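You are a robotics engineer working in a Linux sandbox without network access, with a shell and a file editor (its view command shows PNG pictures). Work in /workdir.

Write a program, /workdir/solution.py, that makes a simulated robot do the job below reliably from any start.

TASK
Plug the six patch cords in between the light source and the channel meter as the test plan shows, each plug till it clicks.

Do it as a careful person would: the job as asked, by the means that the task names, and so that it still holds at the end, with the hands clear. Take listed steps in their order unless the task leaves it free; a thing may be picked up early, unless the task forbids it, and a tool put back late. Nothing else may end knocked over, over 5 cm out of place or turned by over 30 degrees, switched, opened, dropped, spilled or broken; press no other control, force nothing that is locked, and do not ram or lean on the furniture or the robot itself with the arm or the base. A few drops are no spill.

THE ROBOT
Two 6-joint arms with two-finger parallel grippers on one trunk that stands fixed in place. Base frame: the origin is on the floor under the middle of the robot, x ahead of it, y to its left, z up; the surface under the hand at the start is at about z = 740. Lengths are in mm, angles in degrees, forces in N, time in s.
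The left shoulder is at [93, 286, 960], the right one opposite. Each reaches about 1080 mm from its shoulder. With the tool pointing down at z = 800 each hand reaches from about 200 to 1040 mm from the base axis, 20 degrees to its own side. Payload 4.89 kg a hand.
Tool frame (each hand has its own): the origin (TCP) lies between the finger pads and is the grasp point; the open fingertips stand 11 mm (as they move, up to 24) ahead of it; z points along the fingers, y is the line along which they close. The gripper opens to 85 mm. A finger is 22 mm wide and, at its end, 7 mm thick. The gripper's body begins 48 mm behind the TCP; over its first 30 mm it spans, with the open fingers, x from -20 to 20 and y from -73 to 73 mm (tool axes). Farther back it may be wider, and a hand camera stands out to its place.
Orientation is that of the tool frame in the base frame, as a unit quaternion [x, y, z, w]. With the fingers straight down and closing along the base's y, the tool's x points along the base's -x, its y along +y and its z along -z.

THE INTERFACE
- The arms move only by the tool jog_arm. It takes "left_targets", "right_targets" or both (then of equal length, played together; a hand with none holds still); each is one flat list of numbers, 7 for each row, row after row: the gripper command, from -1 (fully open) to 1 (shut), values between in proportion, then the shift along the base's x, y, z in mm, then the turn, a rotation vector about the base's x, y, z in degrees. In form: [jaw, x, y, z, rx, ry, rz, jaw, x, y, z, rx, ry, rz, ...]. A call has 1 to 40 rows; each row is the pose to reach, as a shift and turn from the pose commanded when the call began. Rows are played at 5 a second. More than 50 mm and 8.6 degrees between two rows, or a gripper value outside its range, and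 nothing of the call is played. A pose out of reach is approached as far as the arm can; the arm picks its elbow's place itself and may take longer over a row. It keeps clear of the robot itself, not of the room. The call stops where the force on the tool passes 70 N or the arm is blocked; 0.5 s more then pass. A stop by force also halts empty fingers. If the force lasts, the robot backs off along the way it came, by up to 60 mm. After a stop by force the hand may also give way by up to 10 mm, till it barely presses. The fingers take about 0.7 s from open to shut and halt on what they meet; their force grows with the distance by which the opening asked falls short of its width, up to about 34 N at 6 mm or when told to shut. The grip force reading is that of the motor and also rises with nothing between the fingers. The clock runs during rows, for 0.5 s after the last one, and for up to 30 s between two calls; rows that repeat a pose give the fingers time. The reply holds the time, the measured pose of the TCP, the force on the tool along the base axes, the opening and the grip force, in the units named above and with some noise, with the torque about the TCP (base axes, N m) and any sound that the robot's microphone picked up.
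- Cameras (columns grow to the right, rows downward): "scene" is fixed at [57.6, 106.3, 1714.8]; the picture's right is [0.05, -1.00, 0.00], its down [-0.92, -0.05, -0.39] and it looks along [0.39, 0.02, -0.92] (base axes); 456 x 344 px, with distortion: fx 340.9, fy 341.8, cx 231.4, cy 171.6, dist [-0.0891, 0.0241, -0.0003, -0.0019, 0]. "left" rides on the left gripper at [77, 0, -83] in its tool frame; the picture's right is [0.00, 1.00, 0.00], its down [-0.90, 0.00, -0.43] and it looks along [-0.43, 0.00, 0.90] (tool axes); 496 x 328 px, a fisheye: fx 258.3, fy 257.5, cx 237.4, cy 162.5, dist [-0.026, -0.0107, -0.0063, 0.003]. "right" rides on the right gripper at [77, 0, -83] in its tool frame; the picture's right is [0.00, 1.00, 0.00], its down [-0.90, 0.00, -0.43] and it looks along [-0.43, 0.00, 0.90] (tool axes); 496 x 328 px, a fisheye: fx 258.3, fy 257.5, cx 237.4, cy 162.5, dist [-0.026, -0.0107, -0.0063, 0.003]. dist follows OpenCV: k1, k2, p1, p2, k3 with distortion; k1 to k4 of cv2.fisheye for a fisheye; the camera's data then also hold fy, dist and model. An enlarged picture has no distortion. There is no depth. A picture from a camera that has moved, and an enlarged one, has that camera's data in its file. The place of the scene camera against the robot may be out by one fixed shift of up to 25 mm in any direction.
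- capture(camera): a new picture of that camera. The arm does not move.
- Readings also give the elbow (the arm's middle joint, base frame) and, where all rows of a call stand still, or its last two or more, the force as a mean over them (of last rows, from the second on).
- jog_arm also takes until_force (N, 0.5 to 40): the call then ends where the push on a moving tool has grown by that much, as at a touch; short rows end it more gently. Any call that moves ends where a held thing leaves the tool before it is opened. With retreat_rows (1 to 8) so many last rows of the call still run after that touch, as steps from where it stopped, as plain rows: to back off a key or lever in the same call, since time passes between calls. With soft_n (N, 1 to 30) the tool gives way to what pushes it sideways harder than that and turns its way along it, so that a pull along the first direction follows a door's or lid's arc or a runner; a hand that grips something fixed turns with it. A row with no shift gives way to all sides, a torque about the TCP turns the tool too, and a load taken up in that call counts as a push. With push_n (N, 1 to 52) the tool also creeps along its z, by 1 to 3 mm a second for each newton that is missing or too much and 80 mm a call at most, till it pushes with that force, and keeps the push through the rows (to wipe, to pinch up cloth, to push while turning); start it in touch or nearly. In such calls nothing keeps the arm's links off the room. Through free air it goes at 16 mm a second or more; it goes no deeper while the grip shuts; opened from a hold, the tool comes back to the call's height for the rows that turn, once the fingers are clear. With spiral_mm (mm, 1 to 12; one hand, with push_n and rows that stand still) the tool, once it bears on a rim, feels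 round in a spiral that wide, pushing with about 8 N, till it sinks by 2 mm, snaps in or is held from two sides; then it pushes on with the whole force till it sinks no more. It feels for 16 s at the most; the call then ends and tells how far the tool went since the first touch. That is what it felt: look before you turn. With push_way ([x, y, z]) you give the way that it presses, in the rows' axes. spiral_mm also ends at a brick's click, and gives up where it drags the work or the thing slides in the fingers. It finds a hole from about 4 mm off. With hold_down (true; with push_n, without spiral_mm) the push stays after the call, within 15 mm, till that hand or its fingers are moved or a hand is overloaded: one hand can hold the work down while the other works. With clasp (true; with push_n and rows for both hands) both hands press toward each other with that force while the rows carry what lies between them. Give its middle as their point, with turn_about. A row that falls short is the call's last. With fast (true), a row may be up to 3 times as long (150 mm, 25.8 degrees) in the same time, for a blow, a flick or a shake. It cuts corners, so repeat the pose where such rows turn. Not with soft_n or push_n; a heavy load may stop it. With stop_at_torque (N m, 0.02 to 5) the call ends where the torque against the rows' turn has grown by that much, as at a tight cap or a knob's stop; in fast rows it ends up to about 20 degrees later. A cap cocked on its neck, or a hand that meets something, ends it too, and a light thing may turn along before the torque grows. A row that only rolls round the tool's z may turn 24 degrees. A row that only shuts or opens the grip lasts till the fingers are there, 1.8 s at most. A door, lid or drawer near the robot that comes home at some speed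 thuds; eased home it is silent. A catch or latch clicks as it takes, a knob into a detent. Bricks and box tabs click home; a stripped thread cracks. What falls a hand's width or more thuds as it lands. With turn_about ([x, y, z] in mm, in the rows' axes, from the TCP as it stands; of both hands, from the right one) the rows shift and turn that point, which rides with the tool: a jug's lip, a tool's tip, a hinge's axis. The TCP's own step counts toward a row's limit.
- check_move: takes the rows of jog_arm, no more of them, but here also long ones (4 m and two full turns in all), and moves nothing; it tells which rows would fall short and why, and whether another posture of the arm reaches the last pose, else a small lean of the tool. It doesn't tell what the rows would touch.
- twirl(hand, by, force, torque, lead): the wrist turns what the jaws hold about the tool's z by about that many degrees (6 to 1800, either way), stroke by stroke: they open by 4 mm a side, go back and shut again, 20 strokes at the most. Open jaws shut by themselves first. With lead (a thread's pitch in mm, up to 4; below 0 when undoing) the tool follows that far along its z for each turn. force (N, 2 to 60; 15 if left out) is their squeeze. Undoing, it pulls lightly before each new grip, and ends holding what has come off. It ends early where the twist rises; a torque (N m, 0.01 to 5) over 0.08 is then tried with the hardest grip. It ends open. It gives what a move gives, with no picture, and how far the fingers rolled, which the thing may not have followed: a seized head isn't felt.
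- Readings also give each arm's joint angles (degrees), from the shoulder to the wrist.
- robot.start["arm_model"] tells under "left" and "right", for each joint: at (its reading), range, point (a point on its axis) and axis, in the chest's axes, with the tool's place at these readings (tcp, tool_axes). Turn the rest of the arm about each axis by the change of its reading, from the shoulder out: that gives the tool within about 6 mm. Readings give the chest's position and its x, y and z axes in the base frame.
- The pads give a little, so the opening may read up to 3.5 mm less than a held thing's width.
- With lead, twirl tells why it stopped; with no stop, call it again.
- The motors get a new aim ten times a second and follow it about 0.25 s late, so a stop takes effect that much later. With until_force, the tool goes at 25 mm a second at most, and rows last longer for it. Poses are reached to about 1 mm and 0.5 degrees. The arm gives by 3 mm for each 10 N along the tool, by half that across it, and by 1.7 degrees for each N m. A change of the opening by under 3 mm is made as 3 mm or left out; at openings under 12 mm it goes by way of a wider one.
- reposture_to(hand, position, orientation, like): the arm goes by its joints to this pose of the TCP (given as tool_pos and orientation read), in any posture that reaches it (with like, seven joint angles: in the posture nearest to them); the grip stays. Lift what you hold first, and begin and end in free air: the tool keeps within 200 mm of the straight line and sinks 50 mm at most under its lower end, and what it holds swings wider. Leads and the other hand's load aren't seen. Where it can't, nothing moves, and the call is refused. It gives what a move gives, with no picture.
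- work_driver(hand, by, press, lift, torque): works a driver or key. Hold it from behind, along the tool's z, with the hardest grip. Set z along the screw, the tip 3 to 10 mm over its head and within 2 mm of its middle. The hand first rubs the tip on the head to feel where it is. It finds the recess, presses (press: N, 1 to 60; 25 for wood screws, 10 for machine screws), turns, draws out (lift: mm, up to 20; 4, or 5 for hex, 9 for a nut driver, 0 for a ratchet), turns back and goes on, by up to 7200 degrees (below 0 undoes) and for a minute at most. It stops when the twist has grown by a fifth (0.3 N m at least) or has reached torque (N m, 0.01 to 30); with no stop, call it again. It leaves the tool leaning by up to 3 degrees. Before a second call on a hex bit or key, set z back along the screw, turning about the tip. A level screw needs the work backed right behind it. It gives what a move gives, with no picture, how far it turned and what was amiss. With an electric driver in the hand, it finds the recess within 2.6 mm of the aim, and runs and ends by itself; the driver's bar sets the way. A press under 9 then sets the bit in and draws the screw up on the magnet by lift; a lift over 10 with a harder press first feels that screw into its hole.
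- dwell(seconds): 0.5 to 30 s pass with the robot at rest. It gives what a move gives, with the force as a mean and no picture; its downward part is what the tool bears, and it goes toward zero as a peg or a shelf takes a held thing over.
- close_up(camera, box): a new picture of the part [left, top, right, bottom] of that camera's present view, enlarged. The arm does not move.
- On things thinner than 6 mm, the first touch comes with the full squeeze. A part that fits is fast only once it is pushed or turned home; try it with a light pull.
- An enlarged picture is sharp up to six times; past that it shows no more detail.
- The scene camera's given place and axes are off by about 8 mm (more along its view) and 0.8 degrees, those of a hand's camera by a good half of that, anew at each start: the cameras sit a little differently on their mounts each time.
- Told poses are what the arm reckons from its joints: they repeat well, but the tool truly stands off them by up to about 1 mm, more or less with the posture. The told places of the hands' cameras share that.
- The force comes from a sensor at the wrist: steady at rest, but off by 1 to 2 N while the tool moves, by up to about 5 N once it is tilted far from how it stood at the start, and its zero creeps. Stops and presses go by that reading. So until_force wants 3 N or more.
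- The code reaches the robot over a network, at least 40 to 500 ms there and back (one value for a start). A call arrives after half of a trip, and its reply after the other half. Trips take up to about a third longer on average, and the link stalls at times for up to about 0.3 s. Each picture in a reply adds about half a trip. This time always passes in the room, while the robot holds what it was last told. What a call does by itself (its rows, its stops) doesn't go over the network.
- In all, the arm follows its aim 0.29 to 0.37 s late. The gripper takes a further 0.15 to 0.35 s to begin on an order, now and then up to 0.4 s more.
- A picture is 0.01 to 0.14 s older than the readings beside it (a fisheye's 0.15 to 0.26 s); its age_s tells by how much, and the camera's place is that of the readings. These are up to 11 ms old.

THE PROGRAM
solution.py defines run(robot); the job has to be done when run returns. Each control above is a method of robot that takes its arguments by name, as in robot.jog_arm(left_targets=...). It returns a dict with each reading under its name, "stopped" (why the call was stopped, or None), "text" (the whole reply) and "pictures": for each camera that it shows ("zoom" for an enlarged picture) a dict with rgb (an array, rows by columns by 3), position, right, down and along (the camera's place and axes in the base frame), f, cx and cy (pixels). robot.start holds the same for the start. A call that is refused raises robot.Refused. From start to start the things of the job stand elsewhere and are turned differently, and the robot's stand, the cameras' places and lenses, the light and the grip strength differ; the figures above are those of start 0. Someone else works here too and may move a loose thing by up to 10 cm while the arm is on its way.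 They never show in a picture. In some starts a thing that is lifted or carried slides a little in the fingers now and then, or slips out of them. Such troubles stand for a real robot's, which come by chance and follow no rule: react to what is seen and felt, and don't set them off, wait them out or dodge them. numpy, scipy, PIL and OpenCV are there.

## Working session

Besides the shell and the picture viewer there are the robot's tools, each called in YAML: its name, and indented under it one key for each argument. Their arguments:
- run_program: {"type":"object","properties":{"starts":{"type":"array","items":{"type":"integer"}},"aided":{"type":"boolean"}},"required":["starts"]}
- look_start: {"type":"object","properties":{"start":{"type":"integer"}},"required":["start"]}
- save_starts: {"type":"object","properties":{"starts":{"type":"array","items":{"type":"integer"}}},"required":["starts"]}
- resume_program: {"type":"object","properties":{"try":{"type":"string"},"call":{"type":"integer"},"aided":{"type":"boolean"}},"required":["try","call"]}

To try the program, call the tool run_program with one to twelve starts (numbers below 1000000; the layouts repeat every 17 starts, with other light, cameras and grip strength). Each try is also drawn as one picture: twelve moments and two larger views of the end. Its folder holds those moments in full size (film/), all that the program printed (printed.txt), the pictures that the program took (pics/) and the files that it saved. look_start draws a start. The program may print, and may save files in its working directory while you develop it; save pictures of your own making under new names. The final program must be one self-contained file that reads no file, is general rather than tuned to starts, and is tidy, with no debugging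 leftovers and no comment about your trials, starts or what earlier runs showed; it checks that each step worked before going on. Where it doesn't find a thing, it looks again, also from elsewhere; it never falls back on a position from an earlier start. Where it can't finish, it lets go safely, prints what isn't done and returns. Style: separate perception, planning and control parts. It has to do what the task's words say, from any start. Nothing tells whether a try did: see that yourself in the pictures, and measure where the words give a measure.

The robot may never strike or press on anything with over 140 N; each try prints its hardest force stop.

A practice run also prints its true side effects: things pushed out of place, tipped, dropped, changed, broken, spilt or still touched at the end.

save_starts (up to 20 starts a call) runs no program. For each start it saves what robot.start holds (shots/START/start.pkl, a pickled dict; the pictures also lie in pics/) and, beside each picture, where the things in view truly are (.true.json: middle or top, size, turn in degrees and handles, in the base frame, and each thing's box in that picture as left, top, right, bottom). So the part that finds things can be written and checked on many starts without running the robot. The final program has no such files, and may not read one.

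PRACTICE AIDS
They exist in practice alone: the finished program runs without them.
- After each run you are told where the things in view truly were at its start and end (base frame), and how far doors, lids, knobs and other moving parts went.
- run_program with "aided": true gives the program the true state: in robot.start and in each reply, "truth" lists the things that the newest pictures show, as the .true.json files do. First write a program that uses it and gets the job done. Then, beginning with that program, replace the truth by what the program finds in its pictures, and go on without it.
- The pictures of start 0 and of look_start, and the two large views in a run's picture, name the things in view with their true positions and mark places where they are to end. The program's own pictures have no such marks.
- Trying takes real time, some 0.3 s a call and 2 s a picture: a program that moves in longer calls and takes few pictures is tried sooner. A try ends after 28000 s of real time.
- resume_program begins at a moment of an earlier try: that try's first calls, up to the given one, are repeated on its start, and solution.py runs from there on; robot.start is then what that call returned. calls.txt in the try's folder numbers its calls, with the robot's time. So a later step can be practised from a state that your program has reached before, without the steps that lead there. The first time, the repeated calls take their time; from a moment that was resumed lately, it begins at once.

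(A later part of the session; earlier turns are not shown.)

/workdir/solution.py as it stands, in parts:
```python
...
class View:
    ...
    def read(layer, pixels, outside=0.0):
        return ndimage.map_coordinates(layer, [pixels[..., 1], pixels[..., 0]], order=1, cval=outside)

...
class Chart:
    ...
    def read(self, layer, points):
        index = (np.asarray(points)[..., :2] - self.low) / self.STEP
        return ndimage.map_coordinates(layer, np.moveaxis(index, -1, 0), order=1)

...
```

```bash
cd /workdir && cat > dev/lint.py <<'E'
import ast, builtins, sys, re
src = open('/workdir/solution.py').read()
tree = ast.parse(src)
top = set(dir(builtins))
for n in ast.walk(tree):
    if isinstance(n, (ast.Import, ast.ImportFrom)):
        top |= {(a.asname or a.name).split('.')[0] for a in n.names}
for n in tree.body:
    if isinstance(n, (ast.FunctionDef, ast.ClassDef)): top.add(n.name)
    elif isinstance(n, ast.Assign):
        top |= {m.id for t in n.targets for m in ast.walk(t) if isinstance(m, ast.Name)}
funcs = [n for n in tree.body if isinstance(n, ast.FunctionDef)] + [m for n in tree.body if isinstance(n, ast.ClassDef) for m in n.body if isinstance(m, ast.FunctionDef)]
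for f in funcs:
    st = {m.id for m in ast.walk(f) if isinstance(m, ast.Name) and isinstance(m.ctx, ast.Store)}
    st |= {m.arg for m in ast.walk(f) if isinstance(m, ast.arg)} | {m.name for m in ast.walk(f) if isinstance(m, (ast.FunctionDef, ast.ExceptHandler)) and m is not f and m.name}
    ld = {m.id for m in ast.walk(f) if isinstance(m, ast.Name) and isinstance(m.ctx, ast.Load)}
    for u in st - ld - {'_', 'self'}: print('unused', f.name, u)
    for u in ld - st - top: print('undefined', f.name, u)
for name in top - set(dir(builtins)):
    if len(re.findall(r'\b' + re.escape(name) + r'\b', src)) < 2 and name != 'run': print('unused top', name)
for f in funcs:
    if len(re.findall(r'\b' + re.escape(f.name) + r'\b', src)) < 2 and not f.name.startswith('__') and f.name != 'run': print('unused func', f.name)
print('max line', max(map(len, src.splitlines())))
E
python3 dev/lint.py; sed -n 440,720p solution.py
```

```text
max line 120
class Plug:
    """A plug as it was seen; the score, from 0 to 1, tells how surely."""
    colour: str
    pose: Pose
    score: float
    cluttered: bool = False

    @property
    def middle(self):
        return self.pose(PLUG_MIDDLE)

    @property
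    def roll(self):
        """How far it is turned about its axis from lying flat, be it on one broad face or the other."""
        return float((np.degrees(np.arctan2(self.pose.R[2, 1], self.pose.R[2, 2])) + 90) % 180 - 90)

    @property
    def on_edge(self):
        return abs(self.roll) > 55.0

    @property
    def lies_flat(self):
        return abs(self.middle[2] - RESTING_Z) < 1.3 and abs(self.pose.pitch) < 3.0 and abs(self.roll) < 10.0


def silhouette(view, pose, part):
    """Points on the outline of a convex part as the view sees it, with the directions along and out of it."""
    corners = part[cv2.convexHull(view.project(pose(part)).astype(np.float32), returnPoints=False).ravel()]
    points, along = [], []
    for a, b in zip(corners, np.roll(corners, -1, axis=0)):
        length = np.linalg.norm(b - a)
        count = max(1, int(length / 1.2))
        points += [a + (b - a) * (k + 0.5) / count for k in range(count)]
        along += [(b - a) / length] * count
    points = np.array(points)
    return points, np.array(along), points - part.mean(axis=0)


def plug_edges(view, colour, pose, reach, held):
    """The plug's outline in a view. A held plug is mirrored in the pads, so its sides are left out."""
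    points, along, outward = silhouette(view, pose, BODY)
    sure = np.abs(along[:, 1]) > (0.9 if held else -1.0)
    edges = [find_edges(view, view.tint(colour), pose, points[sure], along[sure], outward[sure], reach, 0.06)]
    off_body = view.clear_of([pose(BODY)], 3)
    for part in (TIPS, BOOT):
        points, along, outward = silhouette(view, pose, part)
        sure = view.sample(off_body, pose(points)) > 0.99
        edges.append(find_edges(view, view.pale, pose, points[sure], along[sure], outward[sure], reach, 0.05))
    return edges


def refine_plug(views, colour, pose, slack, held=False, reaches=(2.5, 1.2, 0.6)):
    """Fit a plug's pose to its outline; returns it with the share of the outline that agrees."""
    for reach in reaches:
        edges = [e for view in views for e in plug_edges(view, colour, pose, reach, held)]
        pose = fit_pose(pose, edges, slack, reach / 4, PLUG_MIDDLE)
    return pose, agreement(edges, pose)


def best_fit(views, colour, guesses, slack, held=False):
    return max((refine_plug(views, colour, guess, slack, held) for guess in guesses), key=lambda fit: fit[1])


def fit_held(view, colour, guess):
    """The pose of a plug between the pads, where it can slide and pitch."""
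    slack = [2, 0.5, 2, 0, 6, 0]
    fit = refine_plug([view], colour, guess, slack, held=True)
    if fit[1] > 0.6:
        return fit
    guesses = [guess.nudged([x, 0, z], [0, pitch, 0], PLUG_MIDDLE)
               for x, z, pitch in grid([-4, 0, 4], [-3, 0, 3], [-12, 0, 12])]
    return best_fit([view], colour, guesses, slack, held=True)


def plug_scores(view, own, light, places):
    """How much a plug seems to lie at each (x, y, yaw) of its middle, by the layers of its colour and of white."""
    def mean(layer, xs, ys):
        return view.sample(layer, placed(grid(xs, ys) - PLUG_MIDDLE[:2], places, RESTING_Z)).mean(axis=1)

    body = mean(own, [-24, -17, -10, -3], [-4, 0, 4]) - mean(own, [-23, -13, -3], [-12, 12]) - mean(own, [5], [-4, 4])
    tips = mean(light, [5, 8], [-4, -2, 2, 4]) - mean(light, [15], [-3, 3])
    boot = mean(light, [-32, -36, -40], [0]) - mean(light, [-33, -39], [-5.5, 5.5])
    cord_ahead = mean(own, [17, 21], span(-7, 7, 2)) - mean(own, [-49, -53], span(-7, 7, 2))
    return 0.5 * body + 0.25 * tips + 0.25 * boot - np.clip(1.5 * cord_ahead, 0.0, 0.2)


def find_plugs(view, colour, shown):
    """The plugs of one colour that lie on the bench, in the part of the view that `shown` marks."""
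    scale = view.mm_per_pixel(view.on_level(view.size / 2, BENCH_Z))
    own, light = (view.colour(colour) * shown).astype(np.float32), view.light * shown
    density, around = (cv2.GaussianBlur(own, (0, 0), width / scale) for width in (3.5, 10.0))
    blobs = density - around
    peaks = np.argwhere((density > 0.5) & (blobs > 0.2) & (blobs == ndimage.maximum_filter(blobs, int(16 / scale))))
    coarse, fine = (span(-12.5, 12.5, 2.5), np.arange(-180, 180, 10)), (span(-2.4, 2.4, 0.8), span(-8, 8, 2))
    plugs = []
    for row, column in sorted(peaks, key=lambda peak: -blobs[tuple(peak)])[:10]:
        best = np.append(view.on_level([column, row], RESTING_Z)[:2], 0.0)
        for shifts, turns in (coarse, fine):
            places = best + grid(shifts, shifts, turns)
            scores = plug_scores(view, own, light, places)
            best = places[scores >= scores.max() - 0.01]
            best = best[np.argmin(np.linalg.norm(best - best.mean(axis=0), axis=1))]
        pose = level_pose(*best[:2], RESTING_Z, best[2]).nudged(-PLUG_MIDDLE)
        plugs.append(Plug(colour, pose, float(scores.max())))
    return distinct(plugs)


def distinct(plugs):
    """The plugs, best first, without second sightings."""
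    kept = []
    for plug in sorted(plugs, key=lambda plug: -plug.score):
        if all(plug.colour != k.colour or np.linalg.norm(plug.middle - k.middle) > 11.0 for k in kept):
            kept.append(plug)
    return kept


def measure_lying(above, behind, plug):
    """A plug's exact pose from two views; its score is the agreement. Its cord may hold it rolled or tail up."""
    def fitted(attitudes):
        guesses = [plug.pose.nudged([0, 0, rise], [0, dip, 0], PLUG_MIDDLE).nudged(twist=[roll, 0, 0])
                   for rise, dip, roll in attitudes]
        return Plug(plug.colour, *best_fit([above, behind], plug.colour, guesses, [3, 3, 3, 15, 10, 10]))

    found = fitted([(0, 0, 0)])
    if found.score < 0.7 or not found.lies_flat:
        found = fitted([(0, 0, 0), (3, 0, 0), (6, 0, 0)]
                       + [(abs(dip) / 3.2 + rise, dip, roll) for dip in (-10, 0, 11, 22)
                          for roll, rise in ((0, 0), (30, 2.6), (-30, 2.6), (60, 3.1), (-60, 3.1), (90, 1.5))])
    if found.lies_flat:
        level = level_pose(*found.pose.p[:2], RESTING_Z, found.pose.yaw)
        found.pose = refine_plug([behind], plug.colour, level, [1, 1, 0, 0, 0, 2], reaches=(1.2, 0.6))[0]
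    return found


def measure_gap(view, colour, seat):
    """How far a plug stands out of its seat, or None where no plug of that colour is in it."""
    guesses = [seat.nudged([-gap, 0, 0]) for gap in (0.0, 3.5, 7.0, 10.0)]
    pose, share = best_fit([view], colour, guesses, [3, 1, 0, 0, 0, 1])
    top = view.sample(view.tint(colour), pose(grid(span(-23, -3, 4), [-4, 0, 4], [BODY_HALF[1]])))
    return -(seat.inverse @ pose).p[0] if share > 0.35 and np.mean(top > 0.15) > 0.5 else None


def clutter_layer(view, plug, shown, margin):
    """Where cords and other plugs are seen, leaving out the plug itself and the root of its cord."""
    own = [plug.pose(BODY), plug.pose(slab([BOOT_END - 30, BOOT_END], (6, 3)))]
    outside = view.clear_of(own, int(np.ceil(margin / view.mm_per_pixel(plug.middle))))
    layer = np.max([view.colour(name) * (outside if name == plug.colour else 1) for name in HUES], axis=0)
    return cv2.morphologyEx((layer * shown).astype(np.float32), cv2.MORPH_OPEN,
                            np.ones((max(2, int(1.3 / view.mm_per_pixel(plug.middle))),) * 2, np.uint8))


def cord_over(view, colour, pose):
    """Whether a cord of another colour hides a part of a plug's body or tips."""
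    top = pose(np.vstack([grid(span(-25, 0, 1), span(-5, 5, 1), [BODY_HALF[1]]),
                          grid(span(3, 8, 1), span(-4, 4, 1), [TIP_HALF[1]])]))
    others = [name for name in HUES if abs(wrap(HUES[name] - HUES[colour])) > 40]
    return bool(np.mean(np.max([view.sample(view.colour(name), top) for name in others], axis=0) > 0.5) > 0.05)


class Chart:
    """The cords' colours over a part of the bench, as seen from above in one or more views."""
    STEP, STRIDE = 1.5, 6.0

    def __init__(self, views, shown, low, high):
        self.low = np.asarray(low, float)
        axes = [np.arange(a, b, self.STEP) for a, b in zip(low, high)]
        self.cells = grid(*axes, [BENCH_Z + 2.0]).reshape(len(axes[0]), len(axes[1]), 3)
        aside = [np.where(view.shows(view.project(self.cells), 2),
                          np.linalg.norm(self.cells - view.pose.p, axis=-1), np.inf) for view in views]
        nearest = np.argmin(aside, axis=0)
        self.layers = {name: np.choose(nearest, [view.sample(view.colour(name) * mask, self.cells)
                                                 for view, mask in zip(views, shown)]) for name in HUES}

    def read(self, layer, points):
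        index = (np.asarray(points)[..., :2] - self.low) / self.STEP
        return ndimage.map_coordinates(layer, np.moveaxis(index, -1, 0), order=1)

    def bight(self, colour):
        """The hindmost point of the longest thin thing of a colour: where its cord turns back."""
        mask = self.layers[colour] > 0.5
        labels, count = ndimage.label(mask & ~ndimage.binary_opening(mask, np.ones((5, 5))), np.ones((3, 3)))
        longest = 1 + np.argmax(np.bincount(labels.ravel(), minlength=2)[1:])
        return self.cells[labels == longest][0, :2] if count else self.low

    def between(self, colour, points, reaches):
        """Which points have a colour on two opposite sides, at one of these distances."""
        offsets = np.array([heading(yaw) * reach for yaw, reach in grid(np.arange(0, 180, 10), reaches)])
        sides = [self.read(self.layers[colour], points[:, None] + way * offsets) for way in (1, -1)]
        return np.minimum(*sides).max(axis=1, initial=0.0) > 0.55

    def crossings(self, upper, lower):
        """The points at which a cord of one colour lies on a cord of another; at each crossing the majority decides."""
        votes = []
        for top, bottom in ((upper, lower), (lower, upper)):
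            cells = self.cells[self.layers[top] > 0.6]
            cells = cells[self.between(bottom, cells, [4.5, 7.5])]
            votes.append(cells[self.between(top, cells, [6.0])])
        ayes, noes = (np.sum(np.linalg.norm(votes[0][:, None] - cells, axis=-1) < 14.0, axis=1) for cells in votes)
        return votes[0][ayes > 0.7 * noes]

    def trace_from(self, colour, plug_pose, length):
        return self.trace(colour, [*plug_pose([BOOT_END, 0, 0])[:2], plug_pose.yaw + 180], length)

    def trace(self, colour, start, length):
        """Places (x, y, yaw) a stride apart along a cord, from one on it. It is followed on under other cords."""
        layer = ramp(ndimage.gaussian_filter(self.layers[colour], 1.0), 0.0, 0.6)
        bends = np.array([0, -6, 6, -14, 14, -26, 26])
        paths = (np.asarray(start, float) + grid([-2, 0, 2], [-2, 0, 2], [0]))[:, None]
        scores = np.zeros(len(paths))
        for _ in range(int(length / self.STRIDE)):
            before, bend = np.repeat(np.arange(len(paths)), len(bends)), np.tile(bends, len(paths))
            places = paths[before, -1] + np.outer(bend, [0, 0, 1])
            places[:, :2] = placed(np.array([[self.STRIDE, 0.0]]), places, 0.0)[:, 0, :2]
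            scores = scores[before] + self.read(layer, places) - (bend / 45.0) ** 2
            order = np.argsort(-scores)
            _, firsts = np.unique(np.rint(places[order] / [1.5, 1.5, 10]), axis=0, return_index=True)
            kept = order[np.sort(firsts)[:600]]
            paths, scores = np.concatenate([paths[before[kept]], places[kept, None]], axis=1), scores[kept]
        return paths[0]


# ----------------------------------------------------------------------------------------------
# Perception: the test plan
# ----------------------------------------------------------------------------------------------
CARD_PLACE, CARD_LEAN, ROW_PITCH = np.array([220.0, 0.0, 75.0]), 25.0, 26.5
LABEL_PLACE, LABEL_HEIGHT = np.array([0.0, 0.0, 19.7]), 14.0
# In row pitches: a swatch's size, how far right of it the two socket names stand, and their height.
SWATCH_SIZE, NAME_COLUMNS, NAME_HEIGHT = (1.9, 0.65), (7.2, 11.65), 0.76


def flatten(view, layer, plane, half, step):
    """What a layer shows on an upright plane (x into it, y to the left), as a picture seen from the front."""
    ys, zs = (-step * np.arange(-round(h / step), round(h / step) + 1) for h in half)
    return view.sample(layer, plane(grid([0], ys, zs)), np.nan).reshape(len(ys), len(zs)).T.astype(np.float32)


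def read_labels(view, panel):
    """Pictures of the names over the six sockets, ink bright, 20 pixels to a name's height."""
    planes = [panel.nudged(LABEL_PLACE + [0, y, 0]) for y in SOCKET_Y]
    labels = [np.nan_to_num(flatten(view, view.grey, plane, (9.0, 7.7), LABEL_HEIGHT / 20)) for plane in planes]
    ground = np.median([label[:, [0, -1]] for label in labels])
    return [label * np.sign(np.mean(labels) - ground) for label in labels]


def find_swatches(view, card):
    """Each colour's swatch (y, z in the card's plane) and the rows' pitch; None if they form no column."""
    half, size = np.array([330.0, 170.0]), np.rint(np.multiply(SWATCH_SIZE, ROW_PITCH)).astype(int)
    middles = []
    for colour in HUES:
        layer = np.nan_to_num(flatten(view, view.colour(colour), card, half, 1.0))
        filled = cv2.blur(layer, size) - cv2.blur(layer, size + 12)
        middles.append(half - np.unravel_index(np.argmax(filled), filled.shape)[::-1])
    middles = np.array(middles)
    steps = np.diff(np.sort(middles[:, 1]))
    if np.ptp(middles[:, 0]) > 25 or np.abs(steps / ROW_PITCH - 1).max() > 0.3:
        return None
    return dict(zip(HUES, middles)), steps.mean()


def read_plan(view, middle, labels):
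    """The colour that the card gives for each socket, or None if it is not surely read."""
    card = Pose(middle + CARD_PLACE, turn("y", CARD_LEAN))
    found = find_swatches(view, card)
    if found is None:
        return None
    swatches, pitch = found
    columns = []
    for column in NAME_COLUMNS:
        names = [flatten(view, -view.grey, card.nudged([0, y - column * pitch, z]), (1.1 * pitch, 0.8 * pitch),
                         NAME_HEIGHT * pitch / 20) for y, z in swatches.values()]
        readings = [match_names(names, own) for own in labels]
        index = int(np.argmax([fit for fit, _, _ in readings]))
        fit, margin, places = readings[index]
        if fit < 0.7 or margin < 0.06:
            return None
        columns.append({(index, int(place)): colour for colour, place in zip(swatches, places)})
    plan = columns[0] | columns[1]
    return plan if len(plan) == 2 * len(HUES) else None


def match_names(names, labels):
```

```bash
cd /workdir && sed -n 720,1310p solution.py
```

```text
def match_names(names, labels):
    """Pair the names on the card with labels: the worst pair's fit, the least loss by a swap, and the pairing."""
    fits = np.array([[cv2.matchTemplate(np.nan_to_num(name), label, cv2.TM_CCOEFF_NORMED).max() for label in labels]
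                     for name in names])
    places = linear_sum_assignment(fits, maximize=True)[1]
    paired = fits[:, places]
    own = np.diag(paired)
    swaps = (own[:, None] + own - paired - paired.T)[~np.eye(len(own), dtype=bool)]
    return own.min(), swaps.min(), places


# ----------------------------------------------------------------------------------------------
# Planning: the hand and the scene
# ----------------------------------------------------------------------------------------------
FINGER_REACH, FINGER_HALF_WIDTH, FINGER_THICKNESS = 23.8, 11.0, 7.0
WORK_OPENING, TIGHT_OPENING = 22.0, 18.0
TILTS, MOST_YAW = (15.0, 9.0, 22.0, 27.0), 115.0
GRIP_CLEARANCE, COMB_CLEARANCE, HOVER_HEIGHT = 0.9, 4.5, 60.0
CASE = grid([0, CASE_DEPTH], [-CASE_WIDTH / 2, CASE_WIDTH / 2], [-SOCKET_HEIGHT, CASE_HEIGHT - SOCKET_HEIGHT])
PLUG_HULL = slab([BOOT_END, TIP_LENGTH], BODY_HALF)


def tool_axes(yaw, tilt, roll=0.0):
    """Fingers down and leaning `tilt` forward along the heading `yaw`; the camera is behind them."""
    return turn("ZYX", [yaw, -tilt, roll]) @ np.diag([-1.0, 1.0, -1.0])


def leaning(tool, axes):
    """The tool turned about its fingertips to other axes."""
    return Pose(tool([0, 0, FINGER_REACH]) - axes[:, 2] * FINGER_REACH, axes)


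def grip_at(point, axes, clearance=GRIP_CLEARANCE, depth=4.0):
    """The tool pose whose fingers reach `depth` past a point, or less where they come too near the bench."""
    lowest = abs(axes[2, 0]) * FINGER_HALF_WIDTH + abs(axes[2, 1]) * (TIGHT_OPENING / 2 + FINGER_THICKNESS)
    room = (point[2] - lowest - BENCH_Z - clearance) / -axes[2, 2]
    return Pose(point + axes[:, 2] * (min(depth, room) - FINGER_REACH), axes)


@cache
def hand_points(opening):
    """Points that fill the fingers, their links, the gripper's body and the camera, in tool axes."""
    half = opening / 2
    layers = [(FINGER_REACH, 10, FINGER_HALF_WIDTH, half + FINGER_THICKNESS, 4), (10, -15, 12, half + 17, 6),
              (-15, -35, 20, half + 32, 10), (-35, -78, 20, 68, 12), (-78, -160, 45, 60, 15)]
    parts = [grid(span(-x, x, step), span(-y, y, step), span(back, front, step)) for front, back, x, y, step in layers]
    return np.vstack(parts + [grid(span(50, 100, 15), span(-45, 45, 15), span(-110, -65, 15))])


@dataclass
class Grip:
    """Where the tool takes a thing, and how wide the fingers are open on the way there."""
    pose: Pose
    opening: float
    crowded: bool = False
    skew: float = 0.0

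    @property
    def hover(self):
        return self.pose.shifted(UP * HOVER_HEIGHT)


@dataclass
class Scene:
    """What is known of the bench. A socket is a pair: the panel's index and the place in its row."""
    panels: list = field(default_factory=list)
    plan: dict = field(default_factory=dict)
    plugged: set = field(default_factory=set)
    loose: list = field(default_factory=list)
    mistaken: list = field(default_factory=list)
    spots_tried: list = field(default_factory=list)
    ways_tried: Counter = field(default_factory=Counter)
    chart: Chart = None

    @property
    def middle(self):
        return np.mean([panel.p for panel in self.panels], axis=0)

    def seat(self, socket):
        return self.panels[socket[0]].nudged([0, SOCKET_Y[socket[1]], 0])

    def sockets(self, colour):
        return [socket for socket in sorted(self.plan) if self.plan[socket] == colour]

    def waiting(self, colour):
        return [socket for socket in self.sockets(colour) if socket not in self.plugged]

    def anchor(self, colour):
        """The pose of a cord's plugged end, if it has one."""
        return next((self.seat(socket) for socket in self.sockets(colour) if socket in self.plugged), None)

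    def others(self, plug):
        return [other for other in self.loose if plug is None or other.colour != plug.colour
                or np.linalg.norm(other.middle - plug.middle) > 11.0]

    def other_end(self, plug):
        """The pose of the plug at the other end of the cord, if it is known."""
        loose_ends = (other.pose for other in self.others(plug) if other.colour == plug.colour)
        return next(loose_ends, self.anchor(plug.colour))

    def cases(self):
        return [panel(CASE) for panel in self.panels]

    def seated(self):
        return [self.seat(socket)(part) for socket in self.plugged for part in (BODY, BOOT)]

    def collides(self, tool, opening, loose=()):
        """Whether the hand, come down from above to this pose, meets an instrument or a plug."""
        points = tool(hand_points(opening))
        things = [(panel, CASE, 3.0) for panel in self.panels]
        things += [(self.seat(socket), part, 1.5) for socket in self.plugged for part in (BODY, BOOT)]
        things += [(plug.pose, part, 0.3) for plug in loose for part in (TIPS, BODY, BOOT)]
        for pose, corners, margin in things:
            local = level_pose(*pose.p, pose.yaw).inverse(points)
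            if np.any(np.all(local < corners.max(axis=0) + margin, axis=1)
                      & np.all(local[:, :2] > corners.min(axis=0)[:2] - margin, axis=1)):
                return True
        return points[:, 2].min() < BENCH_Z - 1.5

    def room(self, points):
        """How far points lie in front of the nearer of the two panels."""
        return np.min([-panel.inverse(points)[..., 0] for panel in self.panels], axis=0)


# ----------------------------------------------------------------------------------------------
# Planning: which plug goes where, and in what order
# ----------------------------------------------------------------------------------------------
def cord_line(one, other):
    """Roughly how a cord comes to lie between two plug poses: a V whose legs leave them straight."""
    roots = [pose([BOOT_END - 35, 0, 0])[:2] for pose in (one, other)]
    chord = roots[1] - roots[0]
    width = np.linalg.norm(chord) + 1e-6
    back = np.array([-abs(chord[1]), chord[0] * np.sign(chord[1])]) / width
    apex = (roots[0] + roots[1]) / 2 + back * np.sqrt(max((CORD_LENGTH - 90) ** 2 - width ** 2, 0)) / 2
    corners = [one.p[:2], roots[0], apex, roots[1], other.p[:2]]
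    return np.vstack([np.linspace(a, b, 30) for a, b in zip(corners, corners[1:])])


def crossing(start, goal, other_end):
    """From 0 to 1: how surely a plug that is brought from `start` to `goal` passes its cord's other end."""
    return ramp((goal[..., 1] - other_end[1]) * np.sign(start[1] - other_end[1]), 25.0, -10.0)


def entanglement(chart, plugs):
    """For each two loose plugs, from 0 to 1: how surely lifting the first drags the second, whose cord lies on top."""
    legs = [chart.trace_from(plug.colour, plug.pose, 210.0)[:, :2] for plug in plugs]
    crossings = cache(chart.crossings)

    def nearness(leg, points):
        apart = np.linalg.norm(leg - points[:, None, :2], axis=-1)
        return (apart.min(axis=1) < 7.0) * ramp(apart.argmin(axis=1) * chart.STRIDE, 250.0, 50.0)

    drags = np.zeros((len(plugs), len(plugs)))
    for (i, lower), (j, upper) in itertools.permutations(enumerate(plugs), 2):
        if lower.colour != upper.colour:
            points = crossings(upper.colour, lower.colour)
            holds = nearness(legs[i], points) * np.maximum(nearness(legs[j], points), 0.35)
            drags[i, j] = np.sort(holds)[-2:].sum() / 2
    return drags


class Ordering:
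    """What the ways cost in which the loose plugs, known by their indices, can be taken to the free sockets.

    It costs to take a plug that is covered or hemmed in by then, to pull its cord from under a loose one or even wind
    it round that, to strain the cord, and to cross it over its own loose end, which would twist that onto its edge.
    """

    def __init__(self, scene):
        self.scene, self.plugs = scene, scene.loose
        self.pairs = {colour: scene.sockets(colour) for colour in HUES}
        self.drags = entanglement(scene.chart, scene.loose)
        marks = [PLUG_MIDDLE, [BOOT_END - 15, 0, 0]]
        self.spots = np.reshape([plug.pose(marks)[:, :2] for plug in self.plugs], (-1, 2, 2))
        for name in ("covering", "hemming", "dragging", "own_cost", "least_cost"):
            setattr(self, name, cache(getattr(self, name)))

    def covering(self, socket, end):
        """How much each plug is covered by the cord from a socket to another, or to the loose plug of that index."""
        scene = self.scene
        if end in scene.plan:
            line, weight = cord_line(scene.seat(socket), scene.seat(end)), 1.0
        else:
            line, weight = cord_line(scene.seat(socket), self.plugs[end].pose)[:60], 1.4
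        cover = ramp(np.linalg.norm(line[:, None, None] - self.spots, axis=-1).min(axis=0), 36.0, 16.0) @ [0.7, 0.3]
        return cover * [plug.colour != scene.plan[socket] for plug in self.plugs] * weight

    def hemming(self, socket):
        """Which plugs can no longer be gripped squarely once a socket is taken."""
        before = self.scene
        after = replace(before, plugged=before.plugged | {socket}, loose=[])
        return np.array([np.linalg.norm(plug.middle - before.seat(socket).p) < 130.0
                         and not insertion_grips(after, plug, [0]) and bool(insertion_grips(before, plug, [0]))
                         for plug in self.plugs])

    def dragging(self, index, socket):
        """What it costs, for each other plug that is still loose, to take this one to a socket."""
        start, goal = self.plugs[index].middle, self.scene.seat(socket).p
        passing = np.array([crossing(start, goal, other.middle) for other in self.plugs])
        return (self.drags[index] * (2.5 + 4.5 * passing * (self.drags[index] > self.drags[:, index]))).tolist()

    def own_cost(self, index, socket, partner):
        """What it does to a plug's own cord to take it to a socket; `partner` is the other end if that is loose."""
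        scene, start, goal = self.scene, self.plugs[index].middle, self.scene.seat(socket).p
        if partner is None:
            other = next(other for other in self.pairs[scene.plan[socket]] if other != socket)
            return 0.3 * crossing(start, goal, scene.seat(other).p)
        end = self.plugs[partner]
        strain = ramp(np.linalg.norm(goal - end.middle), 260.0, 400.0)
        return 1.5 * strain + 5.0 * crossing(start, goal, end.pose.p) + 3.0 * self.hemming(socket)[partner]

    def steps(self, left, waiting):
        """The steps (index, socket, whole cost, own cost) that are open while these plugs and sockets are left."""
        cover, hemmed, begun = np.zeros(len(self.plugs)), np.zeros(len(self.plugs), bool), 0
        ends = {colour: [i for i in left if self.plugs[i].colour == colour] for colour in HUES}
        for colour, pair in self.pairs.items():
            taken = [socket for socket in pair if socket not in waiting]
            begun += len(taken) == 1
            if taken and len(taken + ends[colour]) > 1:
                cover += self.covering(*(taken + ends[colour])[:2])
            for socket in taken:
                hemmed |= self.hemming(socket)
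        burden = (cover + 0.5 * cover ** 2 + 3.0 * hemmed + 0.1 * begun).tolist()
        for index in left:
            colour = self.plugs[index].colour
            partner = next((j for j in ends[colour] if j != index), None)
            for socket in waiting.intersection(self.pairs[colour]):
                own, dragged = self.own_cost(index, socket, partner), self.dragging(index, socket)
                yield index, socket, own + burden[index] + sum(dragged[j] for j in left), own

    def least_cost(self, left, waiting):
        steps = list(self.steps(left, waiting))
        steps = [step for step in steps if step[3] < 2.5] or steps
        return min((cost + self.least_cost(left - {i}, waiting - {socket}) for i, socket, cost, _ in steps), default=0)


def choose_task(scene, hindrance):
    """The plug and socket to do next: the first step of the cheapest order."""
    ordering, plugs = Ordering(scene), scene.loose
    left, waiting = frozenset(range(len(plugs))), frozenset(scene.plan) - scene.plugged
    tasks = []
    for index, socket, cost, _ in ordering.steps(left, waiting):
        later = ordering.least_cost(left - {index}, waiting - {socket})
        tasks.append((cost + later + hindrance(plugs[index], socket), plugs[index], socket))
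    return min(tasks, key=lambda task: task[0])[1:] if tasks else (None, None)


# ----------------------------------------------------------------------------------------------
# Planning: grips, ways in, and places to lay a plug down
# ----------------------------------------------------------------------------------------------
def plug_grips(scene, plug, attitudes, skew=0.0):
    """Those of the grips (yaw, tilt, roll) on a plug's body for which there is room; clear of loose plugs first.

    A plug on its edge is taken by its upper half, so that it can be set down on a corner.
    """
    poses = [grip_at(plug.middle, tool_axes(yaw + skew, tilt, roll), depth=1.5 if plug.on_edge else 4.0)
             for yaw, tilt, roll in attitudes if abs(yaw + skew) <= MOST_YAW]
    grips = [Grip(pose, opening, scene.collides(pose, opening, scene.others(plug)), skew)
             for opening in np.array([WORK_OPENING, TIGHT_OPENING]) + 0.42 * abs(skew)
             for pose in poses if not scene.collides(pose, opening)]
    return sorted(grips, key=lambda grip: grip.crowded)


def insertion_grips(scene, plug, skews=(0, 17, -17)):
    """The grips that an insertion needs: on the narrow sides, with the camera on the cord's side.

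    Where there is no room for a square one, the fingers come askew and turn the plug as they shut.
    """
    if plug.on_edge:
        return []
    pitch = np.clip(plug.pose.pitch, -20, 10)
    # The pads square a plug that is rolled a little. The hand follows the rest, though it then gets less deep.
    roll = np.copysign(np.interp(abs(plug.roll), [20, 35, 39, 55], [0, 15, 15, 30]), plug.roll)
    attitudes = [(plug.pose.yaw, tilt + pitch, roll) for tilt in (sorted(TILTS) if abs(roll) > 18 else TILTS)]
    return next(filter(None, (plug_grips(scene, plug, attitudes, skew) for skew in skews)), [])


def shifting_grips(scene, plug):
    """Grips from either end, good enough to lay a plug down elsewhere."""
    yaws = [wrap(plug.pose.yaw + back) for back in (0, 180)]
    return plug_grips(scene, plug, [(yaw, tilt, 0) for yaw in yaws for tilt in (0, 15, 30, -15)])


def finger_zone(opening, step):
    """The patch of bench, about a plug's middle, onto which the fingers come down."""
    half = opening / 2 + FINGER_THICKNESS + 1.5
    return grid(span(-15, 14, step), span(-half, half, step))


def plan_approach(scene, view, clutter, plug, grip):
    """A way in to just above a grip that lets no cord between the fingers: its name and its stops (pose, opening).
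< truncated lines 292-316 >
...since they stay above it.
            if taken and (offset[0] > -28 or opening == 0):
                continue
            for pose, slant in ((upright, 0.0), (grip.pose.shifted(UP * (COMB_CLEARANCE - GRIP_CLEARANCE)), 3.0)):
                down = [at(pose, offset, HOVER_HEIGHT), at(pose, offset, 5.0)]
                along = [at(pose, offset), at(pose, [18, 0, 0]), grip.pose.shifted(UP * 4)]
                stops = [(stop, opening) for stop in down] + [(stop, grip.opening) for stop in along]
                routes.append((extra + slant - 0.3 * offset[0] + 50 * (taken > 0) + 150 * taken, "comb", stops))
    for offset in around[cover(around, 0.0) == 0]:
        stops = [(at(skim, offset, HOVER_HEIGHT - 10), 0.0), (at(skim, offset), 0.0), (skim, 0.0), (skim, grip.opening)]
        routes.append((2 * np.hypot(1.5 * offset[0], offset[1]) + 8 + 100 * grip.crowded, "skim", stops))
    routes.sort(key=lambda route: route[0] + 80 * scene.ways_tried[plug.colour, route[1]])
    for _, way, stops in routes[:120]:
        if not any(scene.collides(*stop, scene.others(plug) if k < 3 else ()) for k, stop in enumerate(stops)):
            return way, stops
    return direct


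def is_crossed(view, clutter, plug):
    """Whether a cord lies across a plug, or may hang in the air above its tips."""
    top = plug.pose(grid(span(-BODY_LENGTH, TIP_LENGTH + 3, 1.0), span(-9, 9, 1.0), [BODY_HALF[1]]))
    air = plug.pose(grid(span(0, TIP_LENGTH + 3, 1.0), span(-7, 7, 1.0), [0]))[:, None] + np.outer([25, 50], UP)
    return bool(np.any(view.sample(clutter, np.vstack([top, *air])) > 0.5))


def landing_costs(scene, places, but):
    """How ill each (x, y, yaw) suits as a new place for a plug's middle: cords, instruments and edges count."""
    taken = np.max(list(scene.chart.layers.values()), axis=0)
    if but is not None:
        taken = taken * (np.linalg.norm(scene.chart.cells[..., :2] - but.middle[:2], axis=-1) > 18.0)
    crowd = scene.chart.read(taken, placed(grid(span(-30, 30, 3), span(-27, 27, 3)), places, BENCH_Z)).mean(axis=1)
    middles = placed(np.zeros((1, 2)), places, BENCH_Z)[:, 0]
    room, aside = scene.room(middles), np.abs(middles[:, 1] - scene.middle[1])
    return (12 * crowd + 4 * ramp(room, 85, 40) + 3 * ramp(room, 150, 260) + 3 * ramp(middles[:, 0], 420, 330)
            + 4 * ramp(aside, 300, 360) + 2 * ramp(np.abs(wrap(places[:, 2])), 30, 130))


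def plan_landings(scene, plug, held, rolls):
    """Tool poses, best first, that lay a plug down in the open, with its cord in a wide and untwisted bend."""
    yaw = np.sign(plug.pose.yaw) * (180.0 - MOST_YAW) if held.R[0, 0] > 0 else 0.0
    places = grid(span(-300, -40, 10), span(-380, 380, 10), [yaw]) + [*scene.middle[:2], 0]
    moved = np.linalg.norm(places[:, :2] - plug.middle[:2], axis=1)
    costs = landing_costs(scene, places, plug) + moved / 300 + ramp(moved, 70, 40)
    costs += sum(1.5 * ramp(np.linalg.norm(places[:, :2] - tried[:2], axis=1), 130, 40) for tried in scene.spots_tried)
    end = scene.other_end(plug)
    if end is not None:
        width = 200.0 if scene.anchor(plug.colour) else 60.0
        costs += 1.5 * ramp(np.abs(places[:, 1] - end.p[1]), width, 0) + 0.7 * crossing(plug.middle, places, end.p)
        costs += 6 * ramp(np.linalg.norm(places[:, :2] - end.p[:2], axis=1), 290, 380)
    for roll in rolls:
        for x, y, _ in places[np.argsort(costs)[:60:3]]:
            tool = level_pose(x, y, RESTING_Z, yaw).nudged(-PLUG_MIDDLE, [roll, 0, 0]) @ held.inverse
            tool = tool.shifted(UP * max(BENCH_Z + 0.5 - tool(hand_points(WORK_OPENING))[:, 2].min(), 0.0))
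            if not scene.collides(tool, WORK_OPENING, scene.others(plug)):
                yield tool


def cord_places(scene, colour, plug):
    """Places (x, y, yaw away from the plug) to pinch the cord of a plug, seen or not, and how far along they lie."""
    chart, anchor = scene.chart, scene.anchor(colour)
    if plug is not None:
        places = chart.trace_from(colour, plug.pose, 250.0)
    elif anchor is not None:
        places = chart.trace_from(colour, anchor, CORD_LENGTH)[:int(150 / chart.STRIDE):-1] + [0, 0, 180]
    else:
        places = chart.trace(colour, [*chart.bight(colour), 90.0], CORD_LENGTH / 2)[::-1] + [0, 0, 180]
    stretch = placed(grid(span(-9, 9, 3), [0]), places, BENCH_Z)
    seen = chart.read(ndimage.maximum_filter(chart.layers[colour], 2), stretch).mean(axis=1) > 0.6
    if plug is not None:
        places[0], seen[0] = [*plug.pose([BOOT_END + 2, 0, 0])[:2], plug.pose.yaw + 180], True
    return places[seen], np.flatnonzero(seen) * chart.STRIDE


def cord_grip(scene, place, plug):
    """A grip on a cord that lies at a place (x, y, yaw), as square to it as there is room for; or None."""
    point, yaw = np.append(place[:2], BENCH_Z + 1.5), (place[2] + 90) % 180 - 90
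    for skew, tilt in itertools.product((0, 20, -20, 40, -40), (0, 12, 25)):
        grip = Grip(grip_at(point, tool_axes(yaw + skew, tilt), -1.0), 16.0 + 0.42 * abs(skew), skew=skew)
        if not scene.collides(grip.pose, grip.opening, scene.others(plug)):
            return grip
    return None


def stray_strands(scene, colour, place, grip):
    """From 0 to 1: how surely a pinch takes in more than the one strand. Cords arch high behind plugged ends."""
    zone = placed(finger_zone(grip.opening, 1.5), place[None] + [0, 0, grip.skew], BENCH_Z)[0]
    aside = np.abs(level_pose(*place[:2], BENCH_Z, place[2]).inverse(zone)[:, 1]) > 8.0
    seen = [scene.chart.read(layer, zone[aside] if name == colour else zone).max()
            for name, layer in scene.chart.layers.items()]
    arches = [scene.seat(socket)(grid(span(-115, -40, 5), [0], [-SOCKET_HEIGHT])) for socket in scene.plugged]
    return max(seen + [ramp(np.linalg.norm(arch[:, None] - zone, axis=-1).min(), 10, 2) for arch in arches])


def plan_drags(scene, colour, plug):
    """Ways to draw a plug into the open by its cord, best first: the grip on the cord and the shift."""
    anchor = scene.anchor(colour)
    pulls = grid(np.arange(-180, 180, 15), [40, 60, 80, 100, 125, 150])
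    shifts = np.array([heading(yaw) * length for yaw, length in pulls])
    drags = []
    for place, length in zip(*cord_places(scene, colour, plug)):
        point, grip = np.append(place[:2], BENCH_Z + 1.5), cord_grip(scene, place, plug)
        if grip is None:
            continue
        awkward = 3 * stray_strands(scene, colour, place, grip) + abs(grip.skew) / 60 + length / 50
        awkward += sum(2 * ramp(np.linalg.norm(grip.pose.p - tried), 30, 10) for tried in scene.spots_tried)
        # The plug follows the fingers on a leash, and turns toward them as it goes.
        middle = plug.middle if plug is not None else point - heading(place[2]) * length
        leash = middle - (point + shifts)
        distance = np.linalg.norm(leash[:, :2], axis=1)
        ends = point + shifts + leash * np.minimum((length + 27) / distance, 1.0)[:, None]
        yaws = np.degrees(np.arctan2(leash[:, 1], leash[:, 0]))
        costs = landing_costs(scene, np.column_stack([ends[:, :2], yaws]), plug)
        costs += 3 * ramp(distance - length - 27, 35, 0) + 3 * ramp(np.abs(wrap(pulls[:, 0] - place[2])), 50, 120)
        costs += 9 * (scene.room(point + shifts) < 75) + 9 * (scene.room(point + shifts) > 290) + pulls[:, 1] / 200
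        if anchor is not None:
            costs += 9 * (np.linalg.norm(point + shifts - anchor([BOOT_END, 0, 0]), axis=1) > CORD_LENGTH - length - 50)
        drags.append((costs.min() + awkward, grip, shifts[np.argmin(costs)]))
    return [(grip, shift) for _, grip, shift in sorted(drags, key=lambda drag: drag[0])]


# ----------------------------------------------------------------------------------------------
# Control: one arm
# ----------------------------------------------------------------------------------------------
FULL_OPENING = 85.0
CLEAR_Z = BENCH_Z + 150.0


class Setback(Exception):
    """A step did not work out."""


class Stuck(Exception):
    """The hand cannot be got clear."""


def require(condition, trouble):
    if not condition:
        raise Setback(trouble)


class Arm:
    """Keeps track of one arm's commanded and measured state, moves it and takes its pictures."""

    def __init__(self, robot, side):
        self.robot, self.side = robot, side
        self.sounds = ""
        self.note(robot.start)
        self.aim = self.pose
        self.jaw = self.opening
        self.lens = robot.start["pictures"][side]
        self.camera = self.pose.inverse @ View(self.lens).told
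        self.mount = IDENTITY
        self.gains = np.ones(3)
        self.sight_error = IDENTITY

    def note(self, reply):
        side = self.side
        self.pose = Pose(np.array(reply[f"{side}_tool_pos"], float),
                         Rotation.from_quat(reply[f"{side}_orientation"]).as_matrix())
        self.force = np.array(reply.get(f"{side}_mean force", reply[f"{side}_wrist_force"]), float)
        self.opening = float(reply[f"{side}_opening"])
        self.sounds += str(reply.get("heard") or "")
        self.stopped = reply.get("stopped")

    @property
    def is_low(self):
        return self.aim.p[2] < CLEAR_Z - 20.0

    def heard(self, sound):
        """Whether that sound has been picked up since this was last asked."""
        picked_up, self.sounds = sound in self.sounds, self.sounds.replace(sound, "")
        return picked_up

    def rows(self, poses):
        jaw = float(np.clip(1 - 2 * self.jaw / FULL_OPENING, -1, 1))
        return [float(value) for pose in poses for value in
                (jaw, *(pose.p - self.aim.p), *Rotation.from_matrix(pose.R @ self.aim.R.T).as_rotvec(degrees=True))]

    def reaches(self, *targets):
        reply = self.robot.check_move(**{f"{self.side}_targets": self.rows(targets)})
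        return "fall short" not in reply["text"]

    def move(self, *targets, step=45.0, rest=0, jaw=None, **options):
        """Go through the poses in straight lines. Returns False if the move was stopped on its way."""
        if jaw is not None:
            self.jaw = jaw
        poses, last = [], self.aim
        for target in targets or [self.aim]:
            twist = Rotation.from_matrix(target.R @ last.R.T).as_rotvec()
            count = max(1, int(np.ceil(max(np.linalg.norm(target.p - last.p) / step,
                                           np.degrees(np.linalg.norm(twist)) / 8.0))))
            poses += [Pose(last.p + (target.p - last.p) * k / count,
                           Rotation.from_rotvec(twist * k / count).as_matrix() @ last.R) for k in range(1, count + 1)]
            last = target
        poses += [last] * rest
        for first in range(0, len(poses), 40):
            part = poses[first:first + 40]
            self.note(self.robot.jog_arm(**{f"{self.side}_targets": self.rows(part)}, **options))
            if self.stopped:
                self.aim = self.halt_on([self.aim] + part) if "row's line" in self.stopped else self.pose
                break
            self.aim = self.pose if "push_n" in options else part[-1]
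        astray = Rotation.from_matrix(self.pose.R @ self.aim.R.T).magnitude()
        if np.linalg.norm(self.pose.p - self.aim.p) > 12.0 or np.degrees(astray) > 4.0:
            self.aim = self.pose
            return False
        return not self.stopped

    def feel(self, *targets, limit=7.0, step=8.0, rest=0):
        """Like `move`, but slowly, and it ends at a touch or where a cord comes taut."""
        return self.move(*targets, step=step, rest=rest, until_force=limit)

    def settle(self, target):
        """Make up for the little by which the tool has missed a pose."""
        for _ in range(2):
            if np.linalg.norm(target.p - self.pose.p) > 0.25:
                self.move(target @ self.pose.inverse @ self.aim, rest=2)

    def travel(self, target, jaw=None):
        """Go as near to a pose as the arm can: fast at a height that is clear of everything, by feel below it."""
        if self.is_low:
            require(self.feel(self.aim.at_height(CLEAR_Z), step=15.0), "the hand does not come up")
        descends = target.p[2] < CLEAR_Z - 15.0
        self.move(target.at_height(CLEAR_Z) if descends else target, rest=1, jaw=jaw)
        require(not self.stopped, "the arm was stopped on its way")
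        self.aim = self.pose
        if descends:
            require(self.feel(target, step=15.0, rest=1), "something is in the hand's way")

    def grip(self, opening):
        self.move(jaw=opening, rest=2)

    def halt_on(self, poses):
        """After a stop the commanded pose lies on the rows' line, as far along as the tool got."""
        best = self.pose
        nearest = 3.0
        for a, b in zip(poses, poses[1:]):
            line = b.p - a.p
            share = np.clip((self.pose.p - a.p) @ line / max(line @ line, 1e-9), 0, 1)
            distance = np.linalg.norm(a.p + share * line - self.pose.p)
            if distance < nearest:
                nearest = distance
                best = Pose(a.p + share * line, a.R if np.allclose(a.R, b.R) else self.pose.R)
        return best

    def viewpoint(self, target, yaw, dip, distance, raised=0.0):
        """The tool pose whose camera sees `target` from that heading and dip, `raised` above the picture's middle."""
        lean = np.degrees(np.arccos(self.camera.R[2, 2]))
        axes = tool_axes(yaw, 90.0 - dip - lean + raised)
        sight = heading(yaw) * np.cos(np.radians(dip)) - UP * np.sin(np.radians(dip))
        return Pose(np.asarray(target, float) - sight * distance - axes @ (self.camera @ self.mount).p, axes)

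    def look(self, points, margin=4):
        """An enlarged picture of the part of the view that holds the points."""
        lens = View(self.lens)
        pixels = lens.pixels((self.pose @ self.camera @ self.mount).inverse(points))
        low, high = pixels.min(axis=0) - margin, pixels.max(axis=0) + margin
        half = np.minimum(np.maximum((high - low) / 2, 41), lens.size / 2 - 1)
        middle = np.clip((low + high) / 2, half, lens.size - 1 - half)
        box = [int(round(v)) for v in (*(middle - half), *(middle + half))]
        reply = self.robot.close_up(camera=self.side, box=box)
        self.sounds += str(reply.get("heard") or "")
        return View({**reply["pictures"]["zoom"], "gains": self.gains}, self.mount)


# ----------------------------------------------------------------------------------------------
# Control: looking round
# ----------------------------------------------------------------------------------------------
BENCH_MIDDLE = np.array([590.0, 30.0, SOCKET_Z])
SOCKET_ROW = grid([-8, 8], [-112, 112], [-15, 30])
AROUND_PLUG = grid([-55, 25], [-20, 20], [0])
CALIBRATION_VIEWS = [(0, 62, 230), (35, 45, 230), (20, 28, 240), (-20, 28, 240), (-35, 45, 230), (0, 40, 200)]


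def find_panels(arm):
    """Where the two socket rows are, the left one first."""
```

```bash
cd /workdir && cp solution.py dev/solution_final_031.py && md5sum solution.py && for s in 86 87 89 90 93 94 95 82 84 147 108 132; do ls -d runs/*_start$s 2>/dev/null; done
```

```text
ff88b633ef317e4e5344bd7d4d7d892f  solution.py
```

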